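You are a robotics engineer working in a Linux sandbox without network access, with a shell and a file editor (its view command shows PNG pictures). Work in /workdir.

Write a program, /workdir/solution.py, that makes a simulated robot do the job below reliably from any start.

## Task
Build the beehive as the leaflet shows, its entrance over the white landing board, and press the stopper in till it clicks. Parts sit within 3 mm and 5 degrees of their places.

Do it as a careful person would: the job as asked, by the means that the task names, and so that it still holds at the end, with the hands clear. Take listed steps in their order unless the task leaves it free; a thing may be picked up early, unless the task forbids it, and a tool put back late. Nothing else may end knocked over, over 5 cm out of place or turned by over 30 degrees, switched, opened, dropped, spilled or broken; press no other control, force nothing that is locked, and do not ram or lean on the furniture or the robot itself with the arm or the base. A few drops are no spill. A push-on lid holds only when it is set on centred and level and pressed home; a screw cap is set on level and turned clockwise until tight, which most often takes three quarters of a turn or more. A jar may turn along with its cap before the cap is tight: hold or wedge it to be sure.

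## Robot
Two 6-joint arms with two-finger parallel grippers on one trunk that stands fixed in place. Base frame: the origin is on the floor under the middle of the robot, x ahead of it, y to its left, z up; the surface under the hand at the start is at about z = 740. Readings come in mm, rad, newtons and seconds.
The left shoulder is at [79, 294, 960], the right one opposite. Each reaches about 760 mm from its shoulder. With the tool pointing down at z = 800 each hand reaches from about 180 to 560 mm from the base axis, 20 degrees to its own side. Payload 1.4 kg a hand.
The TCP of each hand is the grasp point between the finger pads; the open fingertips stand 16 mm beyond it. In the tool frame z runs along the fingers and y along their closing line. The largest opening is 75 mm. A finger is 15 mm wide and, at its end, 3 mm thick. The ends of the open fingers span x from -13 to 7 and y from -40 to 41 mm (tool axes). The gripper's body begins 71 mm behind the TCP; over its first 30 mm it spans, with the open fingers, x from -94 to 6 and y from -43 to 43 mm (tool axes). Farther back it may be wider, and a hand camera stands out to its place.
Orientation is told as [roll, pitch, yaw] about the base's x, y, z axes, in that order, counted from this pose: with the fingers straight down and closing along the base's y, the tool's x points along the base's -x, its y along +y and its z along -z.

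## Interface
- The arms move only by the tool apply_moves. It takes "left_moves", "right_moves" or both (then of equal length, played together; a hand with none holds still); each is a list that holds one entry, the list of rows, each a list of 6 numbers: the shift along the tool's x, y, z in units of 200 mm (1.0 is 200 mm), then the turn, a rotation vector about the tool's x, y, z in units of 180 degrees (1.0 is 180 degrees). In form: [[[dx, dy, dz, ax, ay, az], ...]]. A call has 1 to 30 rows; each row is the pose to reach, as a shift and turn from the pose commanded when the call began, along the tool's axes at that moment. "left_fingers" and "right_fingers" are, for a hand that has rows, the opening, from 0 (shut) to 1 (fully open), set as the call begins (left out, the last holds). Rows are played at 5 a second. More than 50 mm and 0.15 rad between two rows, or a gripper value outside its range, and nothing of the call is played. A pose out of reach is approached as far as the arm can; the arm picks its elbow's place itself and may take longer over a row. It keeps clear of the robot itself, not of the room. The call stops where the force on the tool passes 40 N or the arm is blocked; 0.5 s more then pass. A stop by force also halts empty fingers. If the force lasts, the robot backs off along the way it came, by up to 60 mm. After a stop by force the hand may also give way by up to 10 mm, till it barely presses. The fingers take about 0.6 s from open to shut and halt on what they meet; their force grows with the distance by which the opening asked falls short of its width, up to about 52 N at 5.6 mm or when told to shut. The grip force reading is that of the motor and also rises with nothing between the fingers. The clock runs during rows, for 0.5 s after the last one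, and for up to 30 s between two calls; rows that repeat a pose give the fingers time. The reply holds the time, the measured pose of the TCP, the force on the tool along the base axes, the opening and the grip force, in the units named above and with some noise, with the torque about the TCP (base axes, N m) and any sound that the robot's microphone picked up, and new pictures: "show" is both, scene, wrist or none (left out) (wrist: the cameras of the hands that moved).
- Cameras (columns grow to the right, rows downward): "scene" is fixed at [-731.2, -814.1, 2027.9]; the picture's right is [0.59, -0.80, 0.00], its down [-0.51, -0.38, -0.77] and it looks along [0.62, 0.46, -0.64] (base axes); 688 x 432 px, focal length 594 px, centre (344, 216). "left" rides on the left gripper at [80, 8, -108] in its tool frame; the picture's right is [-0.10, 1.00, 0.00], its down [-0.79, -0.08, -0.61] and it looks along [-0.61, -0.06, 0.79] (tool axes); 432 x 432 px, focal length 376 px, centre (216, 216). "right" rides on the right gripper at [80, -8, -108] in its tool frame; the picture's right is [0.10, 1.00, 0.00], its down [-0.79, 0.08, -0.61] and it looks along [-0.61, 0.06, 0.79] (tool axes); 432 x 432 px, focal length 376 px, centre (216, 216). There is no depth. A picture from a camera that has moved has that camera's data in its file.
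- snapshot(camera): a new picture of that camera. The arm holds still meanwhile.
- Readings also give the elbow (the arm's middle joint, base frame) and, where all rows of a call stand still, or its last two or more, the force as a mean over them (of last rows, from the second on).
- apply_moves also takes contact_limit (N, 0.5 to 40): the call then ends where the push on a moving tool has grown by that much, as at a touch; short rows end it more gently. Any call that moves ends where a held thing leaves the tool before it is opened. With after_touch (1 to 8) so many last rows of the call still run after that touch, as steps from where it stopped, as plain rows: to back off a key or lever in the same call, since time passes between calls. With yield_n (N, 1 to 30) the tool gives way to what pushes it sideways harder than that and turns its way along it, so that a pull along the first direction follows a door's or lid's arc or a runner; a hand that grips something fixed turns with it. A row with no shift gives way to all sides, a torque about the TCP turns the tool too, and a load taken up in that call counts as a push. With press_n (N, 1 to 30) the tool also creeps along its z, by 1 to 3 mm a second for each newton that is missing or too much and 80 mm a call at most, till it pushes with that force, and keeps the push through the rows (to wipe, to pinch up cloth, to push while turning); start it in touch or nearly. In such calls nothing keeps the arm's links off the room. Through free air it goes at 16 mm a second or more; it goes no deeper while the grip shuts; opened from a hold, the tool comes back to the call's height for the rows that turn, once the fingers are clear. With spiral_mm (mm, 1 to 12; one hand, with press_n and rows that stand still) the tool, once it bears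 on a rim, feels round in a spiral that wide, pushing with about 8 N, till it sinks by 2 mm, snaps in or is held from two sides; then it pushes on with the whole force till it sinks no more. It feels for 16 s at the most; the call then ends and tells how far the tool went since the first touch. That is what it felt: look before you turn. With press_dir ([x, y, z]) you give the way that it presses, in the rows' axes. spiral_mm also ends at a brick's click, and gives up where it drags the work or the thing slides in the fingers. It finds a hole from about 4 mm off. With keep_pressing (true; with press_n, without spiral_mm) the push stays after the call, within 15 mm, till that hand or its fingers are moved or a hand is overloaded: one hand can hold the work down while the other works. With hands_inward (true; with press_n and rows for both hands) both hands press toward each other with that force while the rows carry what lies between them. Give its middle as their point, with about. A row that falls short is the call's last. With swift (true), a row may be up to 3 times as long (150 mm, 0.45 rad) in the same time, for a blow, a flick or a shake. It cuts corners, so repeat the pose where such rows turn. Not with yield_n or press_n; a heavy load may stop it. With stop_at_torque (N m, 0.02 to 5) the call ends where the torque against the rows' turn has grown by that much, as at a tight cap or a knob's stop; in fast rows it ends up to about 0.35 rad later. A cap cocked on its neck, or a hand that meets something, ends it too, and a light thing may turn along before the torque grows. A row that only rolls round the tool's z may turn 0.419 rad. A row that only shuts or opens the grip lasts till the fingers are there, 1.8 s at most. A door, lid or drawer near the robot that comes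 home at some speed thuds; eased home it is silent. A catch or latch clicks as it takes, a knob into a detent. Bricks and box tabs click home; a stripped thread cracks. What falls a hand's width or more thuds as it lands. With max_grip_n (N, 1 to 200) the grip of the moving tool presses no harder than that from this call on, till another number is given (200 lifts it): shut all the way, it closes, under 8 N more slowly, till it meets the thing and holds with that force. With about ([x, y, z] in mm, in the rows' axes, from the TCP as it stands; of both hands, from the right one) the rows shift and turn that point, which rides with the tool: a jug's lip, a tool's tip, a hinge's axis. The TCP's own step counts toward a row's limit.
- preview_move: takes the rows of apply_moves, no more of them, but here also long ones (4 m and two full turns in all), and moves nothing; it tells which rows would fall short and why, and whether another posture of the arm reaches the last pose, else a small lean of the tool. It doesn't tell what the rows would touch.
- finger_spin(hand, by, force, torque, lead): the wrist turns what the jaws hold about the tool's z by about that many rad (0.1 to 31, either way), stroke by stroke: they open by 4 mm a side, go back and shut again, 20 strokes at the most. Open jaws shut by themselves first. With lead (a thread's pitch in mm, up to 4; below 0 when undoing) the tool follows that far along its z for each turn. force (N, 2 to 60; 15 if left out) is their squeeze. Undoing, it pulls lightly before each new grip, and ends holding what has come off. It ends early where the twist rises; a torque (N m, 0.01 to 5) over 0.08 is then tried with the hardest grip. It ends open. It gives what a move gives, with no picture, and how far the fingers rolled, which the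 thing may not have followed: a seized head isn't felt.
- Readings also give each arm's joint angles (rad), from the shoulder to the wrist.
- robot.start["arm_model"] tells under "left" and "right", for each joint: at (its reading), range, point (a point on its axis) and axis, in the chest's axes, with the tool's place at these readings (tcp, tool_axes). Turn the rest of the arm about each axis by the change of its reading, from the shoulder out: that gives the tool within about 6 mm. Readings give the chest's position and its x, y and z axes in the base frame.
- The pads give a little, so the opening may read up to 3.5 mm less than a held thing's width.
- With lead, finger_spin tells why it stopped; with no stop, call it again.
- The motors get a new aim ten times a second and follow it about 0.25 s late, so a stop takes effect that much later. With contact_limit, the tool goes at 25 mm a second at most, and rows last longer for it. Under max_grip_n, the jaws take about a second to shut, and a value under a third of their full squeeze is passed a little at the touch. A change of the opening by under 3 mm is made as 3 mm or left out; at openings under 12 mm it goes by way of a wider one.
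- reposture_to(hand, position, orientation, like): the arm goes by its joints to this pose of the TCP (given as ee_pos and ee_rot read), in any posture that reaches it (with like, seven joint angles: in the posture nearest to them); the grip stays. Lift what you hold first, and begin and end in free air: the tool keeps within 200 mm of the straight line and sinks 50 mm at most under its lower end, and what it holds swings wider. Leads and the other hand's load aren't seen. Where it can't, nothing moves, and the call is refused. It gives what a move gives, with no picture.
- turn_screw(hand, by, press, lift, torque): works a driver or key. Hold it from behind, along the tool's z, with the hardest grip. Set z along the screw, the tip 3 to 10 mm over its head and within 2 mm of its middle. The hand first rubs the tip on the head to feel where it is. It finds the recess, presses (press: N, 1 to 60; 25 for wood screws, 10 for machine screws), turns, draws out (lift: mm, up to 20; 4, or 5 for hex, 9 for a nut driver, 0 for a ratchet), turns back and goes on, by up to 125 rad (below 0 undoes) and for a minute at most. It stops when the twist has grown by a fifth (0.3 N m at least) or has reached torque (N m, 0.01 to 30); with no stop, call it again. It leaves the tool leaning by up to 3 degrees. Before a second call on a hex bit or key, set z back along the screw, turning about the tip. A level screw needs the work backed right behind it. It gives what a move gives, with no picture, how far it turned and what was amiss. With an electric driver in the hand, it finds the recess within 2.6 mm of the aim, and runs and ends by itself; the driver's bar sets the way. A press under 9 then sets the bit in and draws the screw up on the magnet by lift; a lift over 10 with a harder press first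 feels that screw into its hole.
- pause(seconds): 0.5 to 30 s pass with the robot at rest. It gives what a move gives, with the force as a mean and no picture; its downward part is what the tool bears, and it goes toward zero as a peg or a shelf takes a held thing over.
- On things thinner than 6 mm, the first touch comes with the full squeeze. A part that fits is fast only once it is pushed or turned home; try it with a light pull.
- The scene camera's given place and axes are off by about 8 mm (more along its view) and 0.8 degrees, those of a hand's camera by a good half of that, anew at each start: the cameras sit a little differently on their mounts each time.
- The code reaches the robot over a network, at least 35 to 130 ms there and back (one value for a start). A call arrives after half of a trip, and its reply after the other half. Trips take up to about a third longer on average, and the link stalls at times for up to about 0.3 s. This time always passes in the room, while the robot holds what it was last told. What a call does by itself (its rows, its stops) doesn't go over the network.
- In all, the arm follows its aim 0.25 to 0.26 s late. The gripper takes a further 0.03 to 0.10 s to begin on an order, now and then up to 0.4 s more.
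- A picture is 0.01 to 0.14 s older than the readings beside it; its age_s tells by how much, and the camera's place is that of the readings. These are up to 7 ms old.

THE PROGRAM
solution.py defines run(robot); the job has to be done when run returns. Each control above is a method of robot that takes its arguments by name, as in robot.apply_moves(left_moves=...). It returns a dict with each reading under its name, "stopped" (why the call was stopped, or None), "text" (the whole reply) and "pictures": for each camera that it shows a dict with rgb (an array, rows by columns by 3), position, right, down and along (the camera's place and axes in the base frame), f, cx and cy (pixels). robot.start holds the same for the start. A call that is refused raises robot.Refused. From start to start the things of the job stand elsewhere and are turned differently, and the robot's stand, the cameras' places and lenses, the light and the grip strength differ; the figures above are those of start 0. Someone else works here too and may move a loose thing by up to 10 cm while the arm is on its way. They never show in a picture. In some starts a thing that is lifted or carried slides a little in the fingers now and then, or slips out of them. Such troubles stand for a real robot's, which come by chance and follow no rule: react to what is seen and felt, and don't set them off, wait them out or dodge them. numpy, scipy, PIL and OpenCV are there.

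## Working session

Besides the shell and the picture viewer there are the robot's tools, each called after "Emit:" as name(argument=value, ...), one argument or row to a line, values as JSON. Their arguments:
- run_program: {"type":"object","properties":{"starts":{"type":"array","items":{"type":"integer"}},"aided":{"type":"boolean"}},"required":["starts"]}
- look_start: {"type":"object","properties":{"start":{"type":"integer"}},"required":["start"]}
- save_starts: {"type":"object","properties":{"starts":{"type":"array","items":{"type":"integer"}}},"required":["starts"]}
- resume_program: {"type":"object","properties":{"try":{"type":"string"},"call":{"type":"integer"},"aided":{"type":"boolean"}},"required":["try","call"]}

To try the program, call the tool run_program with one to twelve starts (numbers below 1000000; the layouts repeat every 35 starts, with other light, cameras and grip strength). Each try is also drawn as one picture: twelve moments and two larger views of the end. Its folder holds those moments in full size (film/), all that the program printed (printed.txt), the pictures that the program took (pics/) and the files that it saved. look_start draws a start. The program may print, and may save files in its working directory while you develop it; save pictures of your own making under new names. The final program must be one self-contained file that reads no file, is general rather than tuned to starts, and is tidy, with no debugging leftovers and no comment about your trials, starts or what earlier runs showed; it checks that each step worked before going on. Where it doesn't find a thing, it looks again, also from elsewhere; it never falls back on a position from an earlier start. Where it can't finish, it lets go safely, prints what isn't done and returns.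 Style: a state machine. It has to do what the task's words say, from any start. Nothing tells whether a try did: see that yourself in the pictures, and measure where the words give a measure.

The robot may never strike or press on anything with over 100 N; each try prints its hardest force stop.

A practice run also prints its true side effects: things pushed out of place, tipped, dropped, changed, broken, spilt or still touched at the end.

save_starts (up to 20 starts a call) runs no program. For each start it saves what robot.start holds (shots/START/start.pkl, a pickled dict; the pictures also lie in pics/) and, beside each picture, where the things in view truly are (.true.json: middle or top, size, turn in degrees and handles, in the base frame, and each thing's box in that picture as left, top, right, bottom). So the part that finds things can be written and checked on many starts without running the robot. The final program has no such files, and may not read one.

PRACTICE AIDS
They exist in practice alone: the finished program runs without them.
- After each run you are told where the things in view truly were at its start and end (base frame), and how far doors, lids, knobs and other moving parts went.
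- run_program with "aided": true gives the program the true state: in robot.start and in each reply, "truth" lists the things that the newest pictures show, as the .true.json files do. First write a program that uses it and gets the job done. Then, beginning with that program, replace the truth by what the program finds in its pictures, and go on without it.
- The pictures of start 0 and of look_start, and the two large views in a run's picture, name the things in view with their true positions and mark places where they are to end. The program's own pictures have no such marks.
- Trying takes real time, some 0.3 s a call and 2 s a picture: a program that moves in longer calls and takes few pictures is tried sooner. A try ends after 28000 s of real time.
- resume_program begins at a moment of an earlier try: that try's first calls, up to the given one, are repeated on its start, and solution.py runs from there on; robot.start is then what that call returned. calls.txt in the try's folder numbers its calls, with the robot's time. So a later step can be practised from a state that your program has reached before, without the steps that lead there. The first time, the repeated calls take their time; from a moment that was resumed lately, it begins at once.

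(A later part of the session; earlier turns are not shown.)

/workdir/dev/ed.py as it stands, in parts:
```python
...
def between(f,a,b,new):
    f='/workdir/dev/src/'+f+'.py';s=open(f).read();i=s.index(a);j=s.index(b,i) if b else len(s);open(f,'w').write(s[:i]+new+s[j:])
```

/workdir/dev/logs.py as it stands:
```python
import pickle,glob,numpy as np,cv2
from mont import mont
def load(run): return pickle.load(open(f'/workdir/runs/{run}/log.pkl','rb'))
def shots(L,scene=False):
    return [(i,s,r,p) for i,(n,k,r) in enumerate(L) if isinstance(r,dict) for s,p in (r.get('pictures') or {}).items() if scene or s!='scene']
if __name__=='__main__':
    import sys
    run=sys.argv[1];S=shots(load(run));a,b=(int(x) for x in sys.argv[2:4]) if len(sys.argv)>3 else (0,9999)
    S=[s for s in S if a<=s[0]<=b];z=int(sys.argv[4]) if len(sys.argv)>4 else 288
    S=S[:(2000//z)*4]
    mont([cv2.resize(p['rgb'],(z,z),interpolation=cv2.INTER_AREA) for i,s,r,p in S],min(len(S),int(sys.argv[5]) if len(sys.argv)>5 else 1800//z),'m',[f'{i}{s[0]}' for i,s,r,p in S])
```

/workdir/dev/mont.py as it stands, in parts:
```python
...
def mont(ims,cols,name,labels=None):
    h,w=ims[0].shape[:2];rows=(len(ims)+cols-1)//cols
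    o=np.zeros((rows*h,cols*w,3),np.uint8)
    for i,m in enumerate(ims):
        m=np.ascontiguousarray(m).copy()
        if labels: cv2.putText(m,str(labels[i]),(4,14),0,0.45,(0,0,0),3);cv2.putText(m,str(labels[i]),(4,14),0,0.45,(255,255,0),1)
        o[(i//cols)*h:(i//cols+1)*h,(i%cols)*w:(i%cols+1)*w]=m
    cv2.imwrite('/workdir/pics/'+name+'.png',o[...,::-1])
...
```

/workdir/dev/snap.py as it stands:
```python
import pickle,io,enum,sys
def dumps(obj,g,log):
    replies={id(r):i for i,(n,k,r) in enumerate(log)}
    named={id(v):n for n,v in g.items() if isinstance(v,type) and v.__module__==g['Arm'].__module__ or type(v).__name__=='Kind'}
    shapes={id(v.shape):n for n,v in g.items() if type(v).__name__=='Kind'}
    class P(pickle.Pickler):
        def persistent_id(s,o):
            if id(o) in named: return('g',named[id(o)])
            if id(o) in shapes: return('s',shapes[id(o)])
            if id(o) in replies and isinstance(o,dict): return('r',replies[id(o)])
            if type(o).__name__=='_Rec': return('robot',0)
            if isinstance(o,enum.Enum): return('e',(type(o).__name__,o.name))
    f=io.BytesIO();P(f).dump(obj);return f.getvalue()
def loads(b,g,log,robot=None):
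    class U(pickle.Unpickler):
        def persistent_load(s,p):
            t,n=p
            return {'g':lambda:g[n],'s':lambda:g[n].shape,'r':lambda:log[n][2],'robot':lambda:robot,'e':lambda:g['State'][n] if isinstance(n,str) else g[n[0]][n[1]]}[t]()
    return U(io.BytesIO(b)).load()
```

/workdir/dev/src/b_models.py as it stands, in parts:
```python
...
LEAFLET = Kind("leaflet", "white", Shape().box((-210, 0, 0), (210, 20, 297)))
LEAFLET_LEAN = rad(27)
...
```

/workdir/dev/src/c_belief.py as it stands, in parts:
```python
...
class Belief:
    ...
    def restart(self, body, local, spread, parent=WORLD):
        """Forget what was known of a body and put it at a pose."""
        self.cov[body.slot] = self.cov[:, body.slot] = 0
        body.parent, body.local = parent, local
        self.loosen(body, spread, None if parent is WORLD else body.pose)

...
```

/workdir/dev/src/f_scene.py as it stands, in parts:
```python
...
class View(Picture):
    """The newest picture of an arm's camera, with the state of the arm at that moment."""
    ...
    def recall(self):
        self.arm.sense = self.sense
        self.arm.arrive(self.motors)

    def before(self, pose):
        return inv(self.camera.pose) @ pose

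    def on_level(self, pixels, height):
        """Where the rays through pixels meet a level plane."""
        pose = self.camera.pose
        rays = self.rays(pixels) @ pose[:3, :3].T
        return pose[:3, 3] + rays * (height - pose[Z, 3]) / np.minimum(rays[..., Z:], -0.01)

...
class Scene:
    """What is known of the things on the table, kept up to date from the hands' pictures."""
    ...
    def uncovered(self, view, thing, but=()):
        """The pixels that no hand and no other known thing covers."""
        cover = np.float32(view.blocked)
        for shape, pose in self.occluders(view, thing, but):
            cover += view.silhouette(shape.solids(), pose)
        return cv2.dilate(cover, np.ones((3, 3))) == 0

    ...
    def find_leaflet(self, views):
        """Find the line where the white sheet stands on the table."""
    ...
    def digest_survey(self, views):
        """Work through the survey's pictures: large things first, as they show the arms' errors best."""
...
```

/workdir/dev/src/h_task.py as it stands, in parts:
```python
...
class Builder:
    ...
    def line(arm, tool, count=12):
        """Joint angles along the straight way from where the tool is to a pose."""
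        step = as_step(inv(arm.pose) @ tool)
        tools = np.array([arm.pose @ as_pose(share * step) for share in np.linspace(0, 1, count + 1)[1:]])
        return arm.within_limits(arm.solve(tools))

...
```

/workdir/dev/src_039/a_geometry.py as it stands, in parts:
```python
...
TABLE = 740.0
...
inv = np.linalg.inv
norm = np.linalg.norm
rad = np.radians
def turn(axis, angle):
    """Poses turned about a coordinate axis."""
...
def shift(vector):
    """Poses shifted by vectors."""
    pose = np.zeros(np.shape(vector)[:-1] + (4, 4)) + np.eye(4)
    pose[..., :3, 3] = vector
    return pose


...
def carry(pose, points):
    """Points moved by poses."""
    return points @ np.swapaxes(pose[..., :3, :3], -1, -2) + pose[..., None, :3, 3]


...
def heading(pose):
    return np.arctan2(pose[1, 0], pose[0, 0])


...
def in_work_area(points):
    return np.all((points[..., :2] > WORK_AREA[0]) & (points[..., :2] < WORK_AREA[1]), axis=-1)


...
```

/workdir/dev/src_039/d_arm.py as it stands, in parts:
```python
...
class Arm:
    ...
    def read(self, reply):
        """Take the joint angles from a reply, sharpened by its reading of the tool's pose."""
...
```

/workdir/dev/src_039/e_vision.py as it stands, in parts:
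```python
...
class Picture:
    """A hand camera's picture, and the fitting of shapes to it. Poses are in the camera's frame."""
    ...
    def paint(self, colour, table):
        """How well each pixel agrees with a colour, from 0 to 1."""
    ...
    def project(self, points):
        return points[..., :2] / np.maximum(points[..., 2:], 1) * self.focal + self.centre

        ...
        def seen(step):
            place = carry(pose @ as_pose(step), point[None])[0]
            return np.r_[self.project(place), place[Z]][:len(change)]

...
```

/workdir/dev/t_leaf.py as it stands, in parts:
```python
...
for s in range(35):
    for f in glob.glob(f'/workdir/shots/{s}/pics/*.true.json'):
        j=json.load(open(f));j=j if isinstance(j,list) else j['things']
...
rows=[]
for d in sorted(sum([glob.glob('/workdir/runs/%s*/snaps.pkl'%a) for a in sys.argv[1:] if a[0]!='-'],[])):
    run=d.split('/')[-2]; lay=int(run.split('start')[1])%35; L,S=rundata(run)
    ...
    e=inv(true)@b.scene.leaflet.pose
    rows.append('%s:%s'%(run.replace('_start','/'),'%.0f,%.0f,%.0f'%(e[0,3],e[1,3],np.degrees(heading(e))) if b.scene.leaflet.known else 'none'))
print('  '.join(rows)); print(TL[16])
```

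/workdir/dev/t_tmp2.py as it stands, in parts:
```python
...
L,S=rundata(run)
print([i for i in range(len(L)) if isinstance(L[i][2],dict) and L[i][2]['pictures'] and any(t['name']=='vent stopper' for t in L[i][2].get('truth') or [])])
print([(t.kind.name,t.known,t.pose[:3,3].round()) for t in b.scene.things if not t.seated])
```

```bash
cd /workdir/dev; grep -n "WORK_AREA =" src/a_geometry.py; python3 - <<'E'
from ed import *
between('f_scene','    def find_leaflet(','    def digest_survey(','''    def find_leaflet(self, views):
        """Find the line where the white sheet stands on the table, and then where it ends against the bare table."""
        rims, signs = [], []
        for view in views:
            view.recall()
            free, table = self.uncovered(view, self.leaflet), self.table_tint[view.arm]
            white = np.uint8(view.paint(LEAFLET.colour, table) * free > 0.5)
            white = cv2.morphologyEx(white, cv2.MORPH_OPEN, np.ones((3, 3)))
            rims += [view.on_level(rim[:, 0], TABLE)[:, :2]
                     for rim in cv2.findContours(white, cv2.RETR_EXTERNAL, cv2.CHAIN_APPROX_NONE)[0]
                     if cv2.contourArea(cv2.convexHull(rim)) > 4000]
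            bare = free & (norm((view.tint - table)[..., :2], axis=-1) < 0.15)
            signs.append((view, view.before(np.eye(4)), np.float32(white) - bare))
        points = np.vstack(rims + [np.zeros((0, 2))])
        points = points[in_work_area(points)]
        if not len(points):
            return
        lines = []
        for yaw in rad(np.arange(-135, -45, 0.5)):
            across, behind = (points @ turn(Z, yaw)[:2, :2]).T
            front = np.percentile(behind, 3)
            foot = across[abs(behind - front) < 5]
            lines.append((len(foot), turn(Z, yaw) @ shift([np.median(foot), front, TABLE]) @ turn(X, -LEAFLET_LEAN)))
        pose = max(lines, key=lambda line: line[0])[1]
        margin = np.array([[(x, 0, up) for x in range(-450, 451)] for up in range(6, 20, 3)])
        votes = sum(cv2.remap(sign, np.float32(view.project(carry(back @ pose, margin))), None, cv2.INTER_NEAREST)
                    for view, back, sign in signs).mean(0)
        fits = np.convolve(votes, np.ones(int(np.ptp(LEAFLET.shape.points[:, X]))), "same")
        self.belief.restart(self.leaflet, pose @ shift([margin[0, fits > fits.max() - 5, X].mean(), 0, 0]), np.zeros(6))
        self.leaflet.known = True

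''')
E
cat > t_leaf2.py <<'E'
from env import *
import env
TL={}
for s in range(35):
    for f in glob.glob(f'/workdir/shots/{s}/pics/*.true.json'):
        j=json.load(open(f));j=j if isinstance(j,list) else j['things']
        for t in j:
            if t['name']=='leaflet': TL[s]=t
class R: pass
rows=[];seen=set()
for d in sorted(sum([glob.glob('/workdir/runs/%s*/snaps.pkl'%a) for a in sys.argv[1:] if a[0]!='-'],[]))[::-1]:
    run=d.split('/')[-2]; st=int(run.split('start')[1]); lay=st%35
    if st in seen: continue
    L=load(run); t=TL.get(lay)
    if L[0][2]['clock']: continue
    for n,k,r in L:
        if isinstance(r,dict): t=next((u for u in r.get('truth') or [] if u['name']=='leaflet'),t)
    if t is None: continue
    seen.add(st)
    r=R();r.start=L[0][2];sc=Scene(r);views=[]
    for n,k,rep in L[1:]:
        if len(views)==12: break
        for a in sc.arms:
            if a.side+'_moves' in k:
                m=a.motors;a.read(rep);a.sense=np.sign(a.motors-m)
                if a.side in (rep.get('pictures') or {}): views.append(View(a))
    sc.small=sc.small[:0]; sc.digest_survey(views)
    true=shift(np.r_[t['centre'][:2],740])@turn(Z,rad(t['yaw']))@shift([0,-88,0]); e=inv(true)@sc.leaflet.pose
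    print('%s:%s'%(run.replace('_start','/'),'%.0f,%.0f,%.0f'%(e[0,3],e[1,3],np.degrees(heading(e))) if sc.leaflet.known else 'none(%d)'%t['centre'][0]),end='  ',flush=True)
E
(python3 t_leaf2.py 041 040 039 037 > /tmp/l1.txt 2>&1 &) ; timeout 560 python3 t_leaf2.py 035 036 032; echo; cat /tmp/l1.txt
```

```text
23:WORK_AREA = np.array([[130.0, -600.0], [900.0, 820.0]])
036/57:-3,-1,1  036/55:-4,-2,0  036/53:-3,-3,1  036/52:5,1,1  036/50:5,-2,-0  036/49:0,-2,-0  036/48:2,-4,1  036/44:3,-4,0  035/47:2,-2,-0  035/46:0,-6,0  035/45:2,-3,0  032/8:2,-1,-0  032/7:-3,-6,1  032/61:2,-3,1  032/56:4,-2,1  032/26:4,-3,1  032/19:-0,-5,1  032/16:6,-4,1  032/10:3,-4,0  
041/9:6,-3,0  041/7:-2,-5,-0  041/60:3,-2,0  041/4:-0,-5,-0  041/33:1,-3,1  041/24:none(841)  041/17:3,-5,1  041/16:6,-5,1  040/31:-1,1,-0  040/28:-5,-4,1  040/2:1,-2,1  040/13:-2,-3,-0  039/19:-1,-4,1  039/11:-1,-5,0  037/66:-2,1,-0  037/65:-2,-0,-0  037/64:1,-2,-0  037/63:-4,-1,1  037/62:-0,-3,0  037/59:-0,-2,-0  
```

```bash
cd /workdir/dev; cat > t_tmp2.py <<'E'
from env import *
class R: pass
L=load('041_start24');r=R();r.start=L[0][2];sc=Scene(r);views=[]
for n,k,rep in L[1:]:
    if len(views)==12: break
    for a in sc.arms:
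        if a.side+'_moves' in k:
            m=a.motors;a.read(rep);a.sense=np.sign(a.motors-m)
            if a.side in (rep.get('pictures') or {}): views.append(View(a))
sc.small=sc.small[:0]; sc.digest_survey(views); ims=[]
for v in views:
    v.recall(); w=np.uint8(v.paint('white',sc.table_tint[v.arm])*sc.uncovered(v,sc.leaflet)>0.5); w=cv2.morphologyEx(w,cv2.MORPH_OPEN,np.ones((3,3)))
    im=np.clip(v.rgb,0,255).astype(np.uint8); im[w>0]=(0,255,255); ims.append(cv2.resize(im,(300,300),interpolation=cv2.INTER_AREA))
    print(sorted([int(cv2.contourArea(cv2.convexHull(c))) for c in cv2.findContours(w,cv2.RETR_EXTERNAL,cv2.CHAIN_APPROX_NONE)[0]])[-3:],end=' ')
mont(ims,6,'m')
E
python3 t_tmp2.py
```

```text
[] [] [] [] [] [] [] [] [8] [] [] [] 
```

View /workdir/pics/m.png

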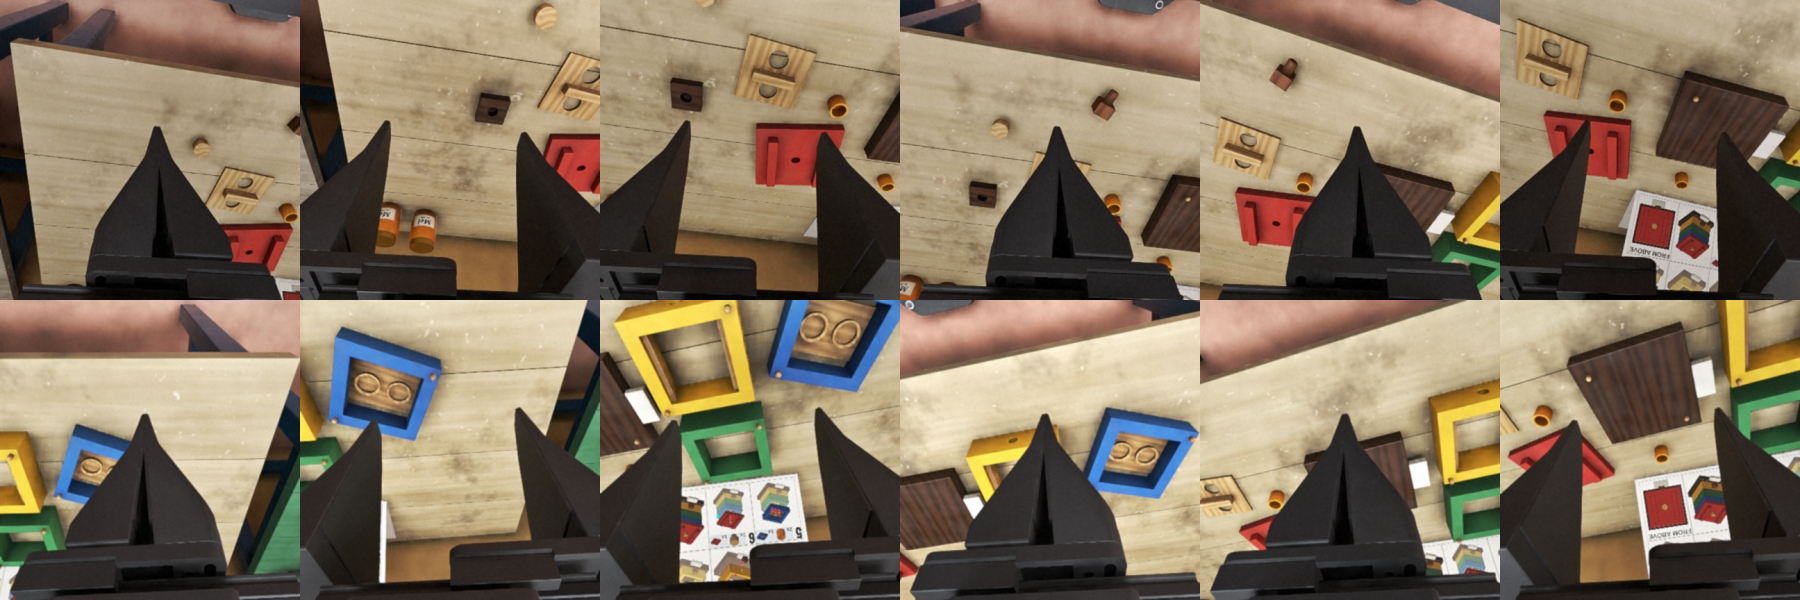

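```bash
cd /workdir/dev; cat > t_tmp2.py <<'E'
from env import *
out=[];seen=set()
for d in sorted(glob.glob('/workdir/runs/0[1-4]*/log.pkl'))[::-1]:
    run=d.split('/')[-2]; st=int(run.split('start')[1])
    if st in seen: continue
    L=load(run)
    if L[0][2]['clock'] or len(L)<18: continue
    seen.add(st)
    for side in ('left','right'):
        shots=[r['pictures'][side] for n,k,r in L[1:18] if isinstance(r,dict) and side in (r.get('pictures') or {})][:6]
        if len(shots)<6: continue
        T=[Picture(s).tint for s in shots]; tab=np.median([t[:150] for t in T],axis=(0,1,2))
        t=np.concatenate([x[200:380].reshape(-1,3) for x in T])-tab
        w=t[(t[:,2]>-0.15)&(t[:,1]<-0.13)&(t[:,1]>-0.65)&(t[:,0]>-0.42)&(t[:,0]<0.05)]
        if len(w)>3000: out.append((st,*np.median(w,0),*tab))
out=np.array(out); print(len(out)); print(np.percentile(out[:,1:],[0,5,25,50,75,95,100],axis=0)); print(out[np.argsort(-out[:,2])[:6]])
E
python3 t_tmp2.py
```

```text
112
[[-0.19 -0.31  0.09  0.05  0.16  4.94]
 [-0.17 -0.3   0.14  0.1   0.22  5.01]
 [-0.15 -0.28  0.2   0.14  0.28  5.11]
 [-0.13 -0.26  0.25  0.16  0.31  5.18]
 [-0.12 -0.24  0.3   0.2   0.35  5.25]
 [-0.09 -0.2   0.38  0.25  0.39  5.35]
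 [-0.07 -0.15  0.51  0.3   0.41  5.4 ]]
[[24.   -0.08 -0.15  0.14  0.09  0.16  5.36]
 [24.   -0.07 -0.16  0.11  0.11  0.18  5.23]
 [ 1.   -0.1  -0.18  0.26  0.12  0.18  5.24]
 [ 1.   -0.11 -0.18  0.25  0.1   0.18  5.18]
 [59.   -0.12 -0.19  0.28  0.15  0.21  5.21]
 [59.   -0.11 -0.2   0.24  0.13  0.21  5.16]]
```

```bash
cd /workdir; ls; ls dev dev/src; wc -l dev/src/*; cat mk.sh; cat dev/inject.txt dev/stop.txt
```

```text
dev
mk.sh
pics
runs
shots
solution.py
start0
tools_sum.py
dev:
__pycache__
base.py
clean.py
e1.py
ed.py
env.py
g1.pkl
g1.py
g2.py
g3.py
g4.py
g5.py
g6.py
h1.py
h2.py
h3.py
harness.py
inject.txt
k0.py
kin.py
logs.py
mont.py
resume.txt
show.sh
snap.py
sol_034.py
src
src_017
src_020
src_021
src_034
src_037
src_039
stop.txt
t_a.py
t_cal.py
t_cam.py
t_cam2.py
t_cam3.py
t_cam4.py
t_cam5.py
t_col.py
t_col2.py
t_creep.py
t_dims.py
t_disc.py
t_drops.py
t_far.py
t_gap.py
t_geo.py
t_hang.py
t_held.py
t_leaf.py
t_leaf2.py
t_look.py
t_m.py
t_paint.py
t_plan.py
t_probe.py
t_probe2.py
t_scene.py
t_seq.py
t_settle.py
t_shut.py
t_slide.py
t_sp_plan.py
t_spout.py
t_stance.py
t_tip.py
t_tip2.py
t_tmp.py
t_tmp2.py
t_y.py
vis0.py
x_fric.py
x_lag.py
x_survey.py

dev/src:
a_geometry.py
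b_models.py
c_belief.py
d_arm.py
e_vision.py
f_scene.py
g_planner.py
h_task.py
   181 dev/src/a_geometry.py
   255 dev/src/b_models.py
    96 dev/src/c_belief.py
   185 dev/src/d_arm.py
   225 dev/src/e_vision.py
   445 dev/src/f_scene.py
   332 dev/src/g_planner.py
   533 dev/src/h_task.py
  2252 total
#!/bin/sh
cd /workdir; cat dev/src/*.py dev/harness.py > solution.py; python3 -c "import ast;ast.parse(open('solution.py').read())" && wc -l solution.py
```

```bash
cd /workdir/dev; grep -n "white" -r src | head -30; grep -n "def find_leaflet" -A70 src/f_scene.py; cat t_leaf2.py
```

```text
src/e_vision.py:14:    "white": ((-0.18, -0.32, 0.2), (0.16, 0.17, 0.45)),
src/b_models.py:198:LEAFLET = Kind("leaflet", "white", Shape().box((-210, 0, 0), (210, 20, 297)))
src/f_scene.py:401:        """Find the line where the white sheet stands on the table, and then where it ends against the bare table."""
src/f_scene.py:406:            white = np.uint8(view.paint(LEAFLET.colour, table) * free > 0.5)
src/f_scene.py:407:            white = cv2.morphologyEx(white, cv2.MORPH_OPEN, np.ones((3, 3)))
src/f_scene.py:409:                     for rim in cv2.findContours(white, cv2.RETR_EXTERNAL, cv2.CHAIN_APPROX_NONE)[0]
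src/f_scene.py:412:            signs.append((view, view.before(np.eye(4)), np.float32(white) - bare))
400:    def find_leaflet(self, views):
401-        """Find the line where the white sheet stands on the table, and then where it ends against the bare table."""
402-        rims, signs = [], []
403-        for view in views:
404-            view.recall()
405-            free, table = self.uncovered(view, self.leaflet), self.table_tint[view.arm]
406-            white = np.uint8(view.paint(LEAFLET.colour, table) * free > 0.5)
407-            white = cv2.morphologyEx(white, cv2.MORPH_OPEN, np.ones((3, 3)))
408-            rims += [view.on_level(rim[:, 0], TABLE)[:, :2]
409-                     for rim in cv2.findContours(white, cv2.RETR_EXTERNAL, cv2.CHAIN_APPROX_NONE)[0]
410-                     if cv2.contourArea(cv2.convexHull(rim)) > 4000]
411-            bare = free & (norm((view.tint - table)[..., :2], axis=-1) < 0.15)
412-            signs.append((view, view.before(np.eye(4)), np.float32(white) - bare))
413-        points = np.vstack(rims + [np.zeros((0, 2))])
414-        points = points[in_work_area(points)]
415-        if not len(points):
416-            return
417-        lines = []
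418-        for yaw in rad(np.arange(-135, -45, 0.5)):
419-            across, behind = (points @ turn(Z, yaw)[:2, :2]).T
420-            front = np.percentile(behind, 3)
421-            foot = across[abs(behind - front) < 5]
422-            lines.append((len(foot), turn(Z, yaw) @ shift([np.median(foot), front, TABLE]) @ turn(X, -LEAFLET_LEAN)))
423-        pose = max(lines, key=lambda line: line[0])[1]
424-        margin = np.array([[(x, 0, up) for x in range(-450, 451)] for up in range(6, 20, 3)])
425-        votes = sum(cv2.remap(sign, np.float32(view.project(carry(back @ pose, margin))), None, cv2.INTER_NEAREST)
426-                    for view, back, sign in signs).mean(0)
427-        fits = np.convolve(votes, np.ones(int(np.ptp(LEAFLET.shape.points[:, X]))), "same")
428-        self.belief.restart(self.leaflet, pose @ shift([margin[0, fits > fits.max() - 5, X].mean(), 0, 0]), np.zeros(6))
429-        self.leaflet.known = True
430-
431-    def digest_survey(self, views):
432-        """Work through the survey's pictures: large things first, as they show the arms' errors best."""
433-        for arm in self.arms:
434-            self.calibrate(arm, [view for view in views if view.arm is arm])
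435-        for view in views:
436-            view.recall()
437-            self.mask_hands(view)
438-        for things, strictness in ((self.large, 0.15), (self.large, 0.0), (self.small, 0.15), (self.small, 0.0)):
439-            if things is self.small and not self.leaflet.known:
440-                self.find_leaflet(views)
441-            for view in views:
442-                view.recall()
443-                self.study(view, things, strictness)
444-
445-DEBUG = False
from env import *
import env
TL={}
for s in range(35):
    for f in glob.glob(f'/workdir/shots/{s}/pics/*.true.json'):
        j=json.load(open(f));j=j if isinstance(j,list) else j['things']
        for t in j:
            if t['name']=='leaflet': TL[s]=t
class R: pass
rows=[];seen=set()
for d in sorted(sum([glob.glob('/workdir/runs/%s*/snaps.pkl'%a) for a in sys.argv[1:] if a[0]!='-'],[]))[::-1]:
    run=d.split('/')[-2]; st=int(run.split('start')[1]); lay=st%35
    if st in seen: continue
    L=load(run); t=TL.get(lay)
    if L[0][2]['clock']: continue
    for n,k,r in L:
        if isinstance(r,dict): t=next((u for u in r.get('truth') or [] if u['name']=='leaflet'),t)
    if t is None: continue
    seen.add(st)
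    r=R();r.start=L[0][2];sc=Scene(r);views=[]
    for n,k,rep in L[1:]:
        if len(views)==12: break
        for a in sc.arms:
            if a.side+'_moves' in k:
                m=a.motors;a.read(rep);a.sense=np.sign(a.motors-m)
                if a.side in (rep.get('pictures') or {}): views.append(View(a))
    sc.small=sc.small[:0]; sc.digest_survey(views)
    true=shift(np.r_[t['centre'][:2],740])@turn(Z,rad(t['yaw']))@shift([0,-88,0]); e=inv(true)@sc.leaflet.pose
    print('%s:%s'%(run.replace('_start','/'),'%.0f,%.0f,%.0f'%(e[0,3],e[1,3],np.degrees(heading(e))) if sc.leaflet.known else 'none(%d)'%t['centre'][0]),end='  ',flush=True)
```

```bash
cd /workdir/dev; cat src/e_vision.py
```

```text
# ---------------------------------------------------------------- vision

# Colours against the table's: middle and spread of the logarithms of red / green,
# green / blue and brightness.
COLOURS = {
    "yellow": ((0.08, 0.65, 0.1), (0.2, 0.3, 0.9)),
    "green": ((-0.62, 0.17, -0.5), (0.28, 0.25, 1.2)),
    "blue": ((-0.55, -0.72, -0.4), (0.3, 0.3, 1.2)),
    "red": ((0.87, -0.13, -0.3), (0.28, 0.22, 1.0)),
    "orange": ((0.4, 0.66, -0.4), (0.22, 0.34, 0.9)),
    "brown": ((0.3, 0.05, -0.7), (0.15, 0.2, 0.8)),
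    "dark": ((0.15, -0.08, -1.1), (0.13, 0.19, 0.8)),
    "pale": ((0.11, 0.14, -0.1), (0.095, 0.11, 0.55)),
    "white": ((-0.18, -0.32, 0.2), (0.16, 0.17, 0.45)),
}


def log_colour(rgb):
    red, green, blue = np.moveaxis(np.log(rgb + 8.0), -1, 0)
    return np.stack([red - green, green - blue, np.maximum(np.maximum(red, green), blue)], -1)


def contrast(change):
    """The size of relative changes in red, green and blue; those of hue count double."""
    grey = change.mean(-1, keepdims=True)
    return np.sqrt(grey[..., 0] ** 2 + 4 * ((change - grey) ** 2).sum(-1))


def as_grain(along):
    """The grain that edges of these directions leave in a picture."""
    return np.c_[along[:, Y] ** 2 - along[:, X] ** 2, -2 * along[:, X] * along[:, Y]]


@dataclass
class Sighting:
    """A shape fitted to a picture: its pose before the camera, and the fit's normal equations."""
    pose: np.ndarray
    quality: float = 0.0
    count: int = 0
    info: np.ndarray = None
    pull: np.ndarray = None


class Picture:
    """A hand camera's picture, and the fitting of shapes to it. Poses are in the camera's frame."""

    def __init__(self, shot):
        self.rgb = cv2.GaussianBlur(shot["rgb"].astype(np.float32), (0, 0), 0.7)
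        self.focal, self.centre = shot["f"], np.array([shot["cx"], shot["cy"]]) - 0.5
        self.size = np.array(self.rgb.shape[1::-1])
        self.blocked = np.zeros(self.rgb.shape[:2], bool)
        self.tint = log_colour(cv2.GaussianBlur(self.rgb, (0, 0), 0.8))

    def grain(self):
        """The direction of the edge at each pixel, as the cosine and sine of twice its angle."""
        dx, dy = (cv2.Sobel(np.log(self.rgb + 12), -1, k, 1 - k) / 4 for k in (1, 0))
        field = np.stack([contrast(dx) ** 2 - contrast(dy) ** 2,
                          (contrast(dx + dy) ** 2 - contrast(dx - dy) ** 2) / 2], -1)
        field /= norm(field, axis=-1, keepdims=True) + 0.1 ** 2
        return cv2.GaussianBlur(field * ~self.blocked[..., None], (0, 0), 1.5)

    def paint(self, colour, table):
        """How well each pixel agrees with a colour, from 0 to 1."""
        middle, spread = COLOURS[colour]
        tint = self.tint - table
        if colour == "pale":
            bare = np.float32((norm(tint[..., :2], axis=-1) < 0.15) & ~self.blocked)[..., None]
            near = cv2.blur(np.dstack([tint * bare, bare]), (121, 121))
            tint = cv2.GaussianBlur(np.float32(tint - near[..., :3] / (near[..., 3:] + 0.1)), (0, 0), 2)
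        return np.float32(np.exp(-0.7 * (((tint - middle) / spread) ** 2).sum(-1) ** 2))

    def stands_out(self, spot, pose):
        """Evidence, for or against, that the first of three points differs from the other two."""
        pixels = self.project(carry(pose, spot))
        centre, *beside = np.log(self.sample(self.rgb, pixels[None])[0] + 12)
        size = abs(np.linalg.det(pixels[1:] - pixels[0])) / 2
        return np.clip(contrast(centre - beside).min() - 0.27, -0.2, 0.2) * 5 * np.clip(size / 120 - 0.2, 0, 1)

    def project(self, points):
        return points[..., :2] / np.maximum(points[..., 2:], 1) * self.focal + self.centre

    def rays(self, pixels):
        return np.concatenate([(pixels - self.centre) / self.focal, np.ones(pixels.shape[:-1] + (1,))], -1)

    def sample(self, image, pixels):
        return cv2.remap(image, pixels.astype(np.float32), None, cv2.INTER_LINEAR, borderMode=cv2.BORDER_REPLICATE)

    def silhouette(self, solids, pose, corner=(0, 0), size=None):
        """How much of each pixel convex solids cover."""
        cover = np.zeros(tuple(self.size if size is None else size)[::-1], np.uint8)
        for solid in solids:
            points = carry(pose, solid)
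            if points[:, Z].min() > 5:
                pixels = np.clip(self.project(points) - corner, -4000, 4000)
                cv2.fillConvexPoly(cover, cv2.convexHull(np.int32(pixels * 16)), 255, cv2.LINE_8, 4)
        return cover.astype(np.float32) / 255

    def block(self, solids, pose, border):
        disc = cv2.getStructuringElement(cv2.MORPH_ELLIPSE, (2 * border + 1,) * 2)
        self.blocked |= cv2.dilate(self.silhouette(solids, pose), disc) > 0

    def shows(self, points, others):
        """Which points lie in the picture with nothing known in front of them."""
        pixels = self.project(points)
        shown = (points[:, Z] > 15) & (pixels > 3).all(1) & (pixels < self.size - 4).all(1)
        shown[shown] = ~self.blocked[tuple(np.int32(pixels[shown] + 0.5).T[::-1])]
        for shape, pose in others:
            if shown.any():
                back = inv(pose)
                shown[shown] = ~shape.hides(back[:3, 3], carry(back, points[shown]), -0.4)
        return shown

    def outline(self, shape, pose, others=None):
        """A shape's edge points that face the camera; with others, only those in plain view."""
        eye = inv(pose)[:3, 3]
        points, tangents, edges = shape.outline(eye)
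        keep = ~shape.hides(eye, points, 0.25)
        if others is not None:
            keep[keep] = self.shows(carry(pose, points[keep]), others)
        points, pixels = points[keep], self.project(carry(pose, points[keep]))
        along = unit(self.project(carry(pose, points + 0.1 * tangents[keep])) - pixels)
        return points, pixels, along, edges[keep]

    def find_edges(self, pixels, along, blur):
        """For each expected edge point, the likeliest edge across from it and how strong that is."""
        across = along[:, ::-1] * [-1, 1]
        offsets = np.arange(-np.ceil(2.5 * blur) - 1.5, np.ceil(2.5 * blur) + 1.6, 0.5)
        scan = pixels[:, None] + offsets[:, None] * across[:, None]
        profile = np.mean([self.sample(self.rgb, scan + k * along[:, None]) for k in (-1.5, 0, 1.5)], axis=0) + 12
        rise, level, offsets = profile[:, 4:] - profile[:, :-4], (profile[:, 4:] + profile[:, :-4]) / 2, offsets[2:-2]
        strength = contrast(rise / level)
        inner, rows = strength[:, 1:-1], np.arange(len(pixels))
        merit = ((inner >= strength[:, :-2]) & (inner > strength[:, 2:])) * inner / (inner + 0.15)
        merit *= np.exp(-0.5 * (offsets[1:-1] / blur) ** 2)
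        best = merit.argmax(1) + 1
        weight = np.clip((strength[rows, best] - 0.03) / 0.15, 0, 1) * (merit.max(1) > 0)
        hue = rise[rows, best] / level[rows, best]
        slope = (rise * ((4 * hue - 11 / 3 * hue.mean(1, keepdims=True)) / level[rows, best])[:, None]).sum(2)
        for _ in range(2):
            best = np.clip(best + np.argmax([slope[rows, best + k] for k in (-1, 0, 1)], 0) - 1, 1, len(offsets) - 2)
        a, b, c = (slope[rows, best + k] for k in (-1, 0, 1))
        offset = offsets[best] + 0.5 * np.clip(0.5 * (a - c) / np.minimum(a - 2 * b + c, -1e-9), -1, 1)
        return pixels + offset[:, None] * across, across, weight

    def slopes(self, pose, points, across):
        """How points move across the picture as their pose changes."""
        seen = carry(pose, points)
        slope = np.c_[across, -(across * seen[:, :2]).sum(1) / seen[:, Z]] * self.focal / seen[:, Z:] @ pose[:3, :3]
        return np.c_[slope, np.cross(points, slope)]

    def fit(self, shape, pose, doubt, others=(), widest=8):
        """Draw a shape onto the picture's edges, starting from a pose with the given covariance."""
        start, prior = inv(pose), inv(doubt)
        for blur in [b for b in (8, 6, 4, 3, 2, 1.5, 1.2) if b <= widest]:
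            points, pixels, along, edges = self.outline(shape, pose, others)
            if len(points) < 10:
                return Sighting(pose)
            found, across, strength = self.find_edges(pixels, along, blur)
            for _ in range(3):
                miss = ((found - self.project(carry(pose, points))) * across).sum(1)
                slope, noise = self.slopes(pose, points, across), max(blur / 2, 0.7)
                weight = strength / (1 + (miss / noise) ** 2) ** 2
                bias = 0.2 ** 2 + (0.25 * self.focal / carry(pose, points)[:, Z]) ** 2
                weight /= 0.5 * noise ** 2 + bias * np.bincount(edges, weight)[edges]
                info, pull = slope.T @ (weight[:, None] * slope), slope.T @ (weight * miss)
                step = np.linalg.solve(info + prior, pull - prior @ as_step(start @ pose))
                pose = pose @ as_pose(step)
        quality = (strength * np.exp(-0.5 * miss ** 2 / (0.5 + 1.5 * bias))).mean()
        return Sighting(pose, quality, len(points), info, pull - info @ step)

    def match(self, shape, pose, reach, paint=None):
        """The shift in the picture that best lays a shape on like edges and on its paint."""
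        _, pixels, along, _ = self.outline(shape, pose)
        inside = (pixels > -reach).all(1) & (pixels < self.size + reach).all(1)
        if inside.sum() < 10:
            return np.zeros(2), -1.0
        pixels, along = np.int32(np.round(pixels[inside])), along[inside]
        corner, size = pixels.min(0), np.ptp(pixels, axis=0) + 1
        stencil = np.zeros((size[1], size[0], 3), np.float32)
        stencil[tuple((pixels - corner).T[::-1])] = np.c_[as_grain(along), np.zeros(len(along))] / len(along)
        layers = np.dstack([self.grain, np.zeros_like(self.blocked) if paint is None else 2 * paint - 1])
        layers = np.float32(layers * ~self.blocked[..., None])
        if paint is not None:
            cover = self.silhouette(shape.hulls, pose, corner, size)
            stencil[..., 2] = 0.5 * cover / (cover.sum() + 1)
        window = cv2.warpAffine(layers, np.c_[np.eye(2), reach - corner], tuple(map(int, size + 2 * reach)))
        _, score, _, best = cv2.minMaxLoc(cv2.matchTemplate(window, stencil, cv2.TM_CCORR))
        return np.array(best) - reach, score

    def rank(self, shape, pose, trials):
        """How well a shape lies on like edges in each of many poses near a given one."""
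        points, _, along, _ = self.outline(shape, pose)
        grain = cv2.remap(self.grain, np.float32(self.project(carry(trials, points))), None, cv2.INTER_LINEAR)
        return (grain * as_grain(along)).sum((1, 2))

    def shifted(self, pose, point, doubt, change):
        """The likeliest pose in which a point lies so many pixels aside and, if given, so much deeper."""
        def seen(step):
            place = carry(pose @ as_pose(step), point[None])[0]
            return np.r_[self.project(place), place[Z]][:len(change)]

        step = np.zeros(6)
        wanted = seen(step) + change
        for _ in range(2):
            slope = np.array([seen(step + 1e-4 * axis) - seen(step) for axis in np.eye(6)]).T / 1e-4
            step = doubt @ slope.T @ np.linalg.solve(slope @ doubt @ slope.T + 0.1 * np.eye(len(change)),
                                                     wanted - seen(step) + slope @ step)
        return pose @ as_pose(step)


def find_fingertips(pictures, count):
    """The tips of the dark fingers, from pictures with the same opening and differing backgrounds."""
    light = np.max([picture.rgb.max(2) for picture in pictures], axis=0)
    _, labels = cv2.connectedComponents(cv2.morphologyEx(np.uint8(light < 105), cv2.MORPH_OPEN, np.ones((3, 3))))
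    hand = np.isin(labels, labels[-120:]) & (labels > 0)
    hand[-1] = True
    tips = []
    for columns in np.array_split(np.arange(hand.shape[1]), count):
        rows, at = np.nonzero(hand[:, columns])
        top = rows < rows.min() + 5
        tips.append([columns[at[top]].mean(), rows.min() - 0.5])
    return np.array(tips)
```

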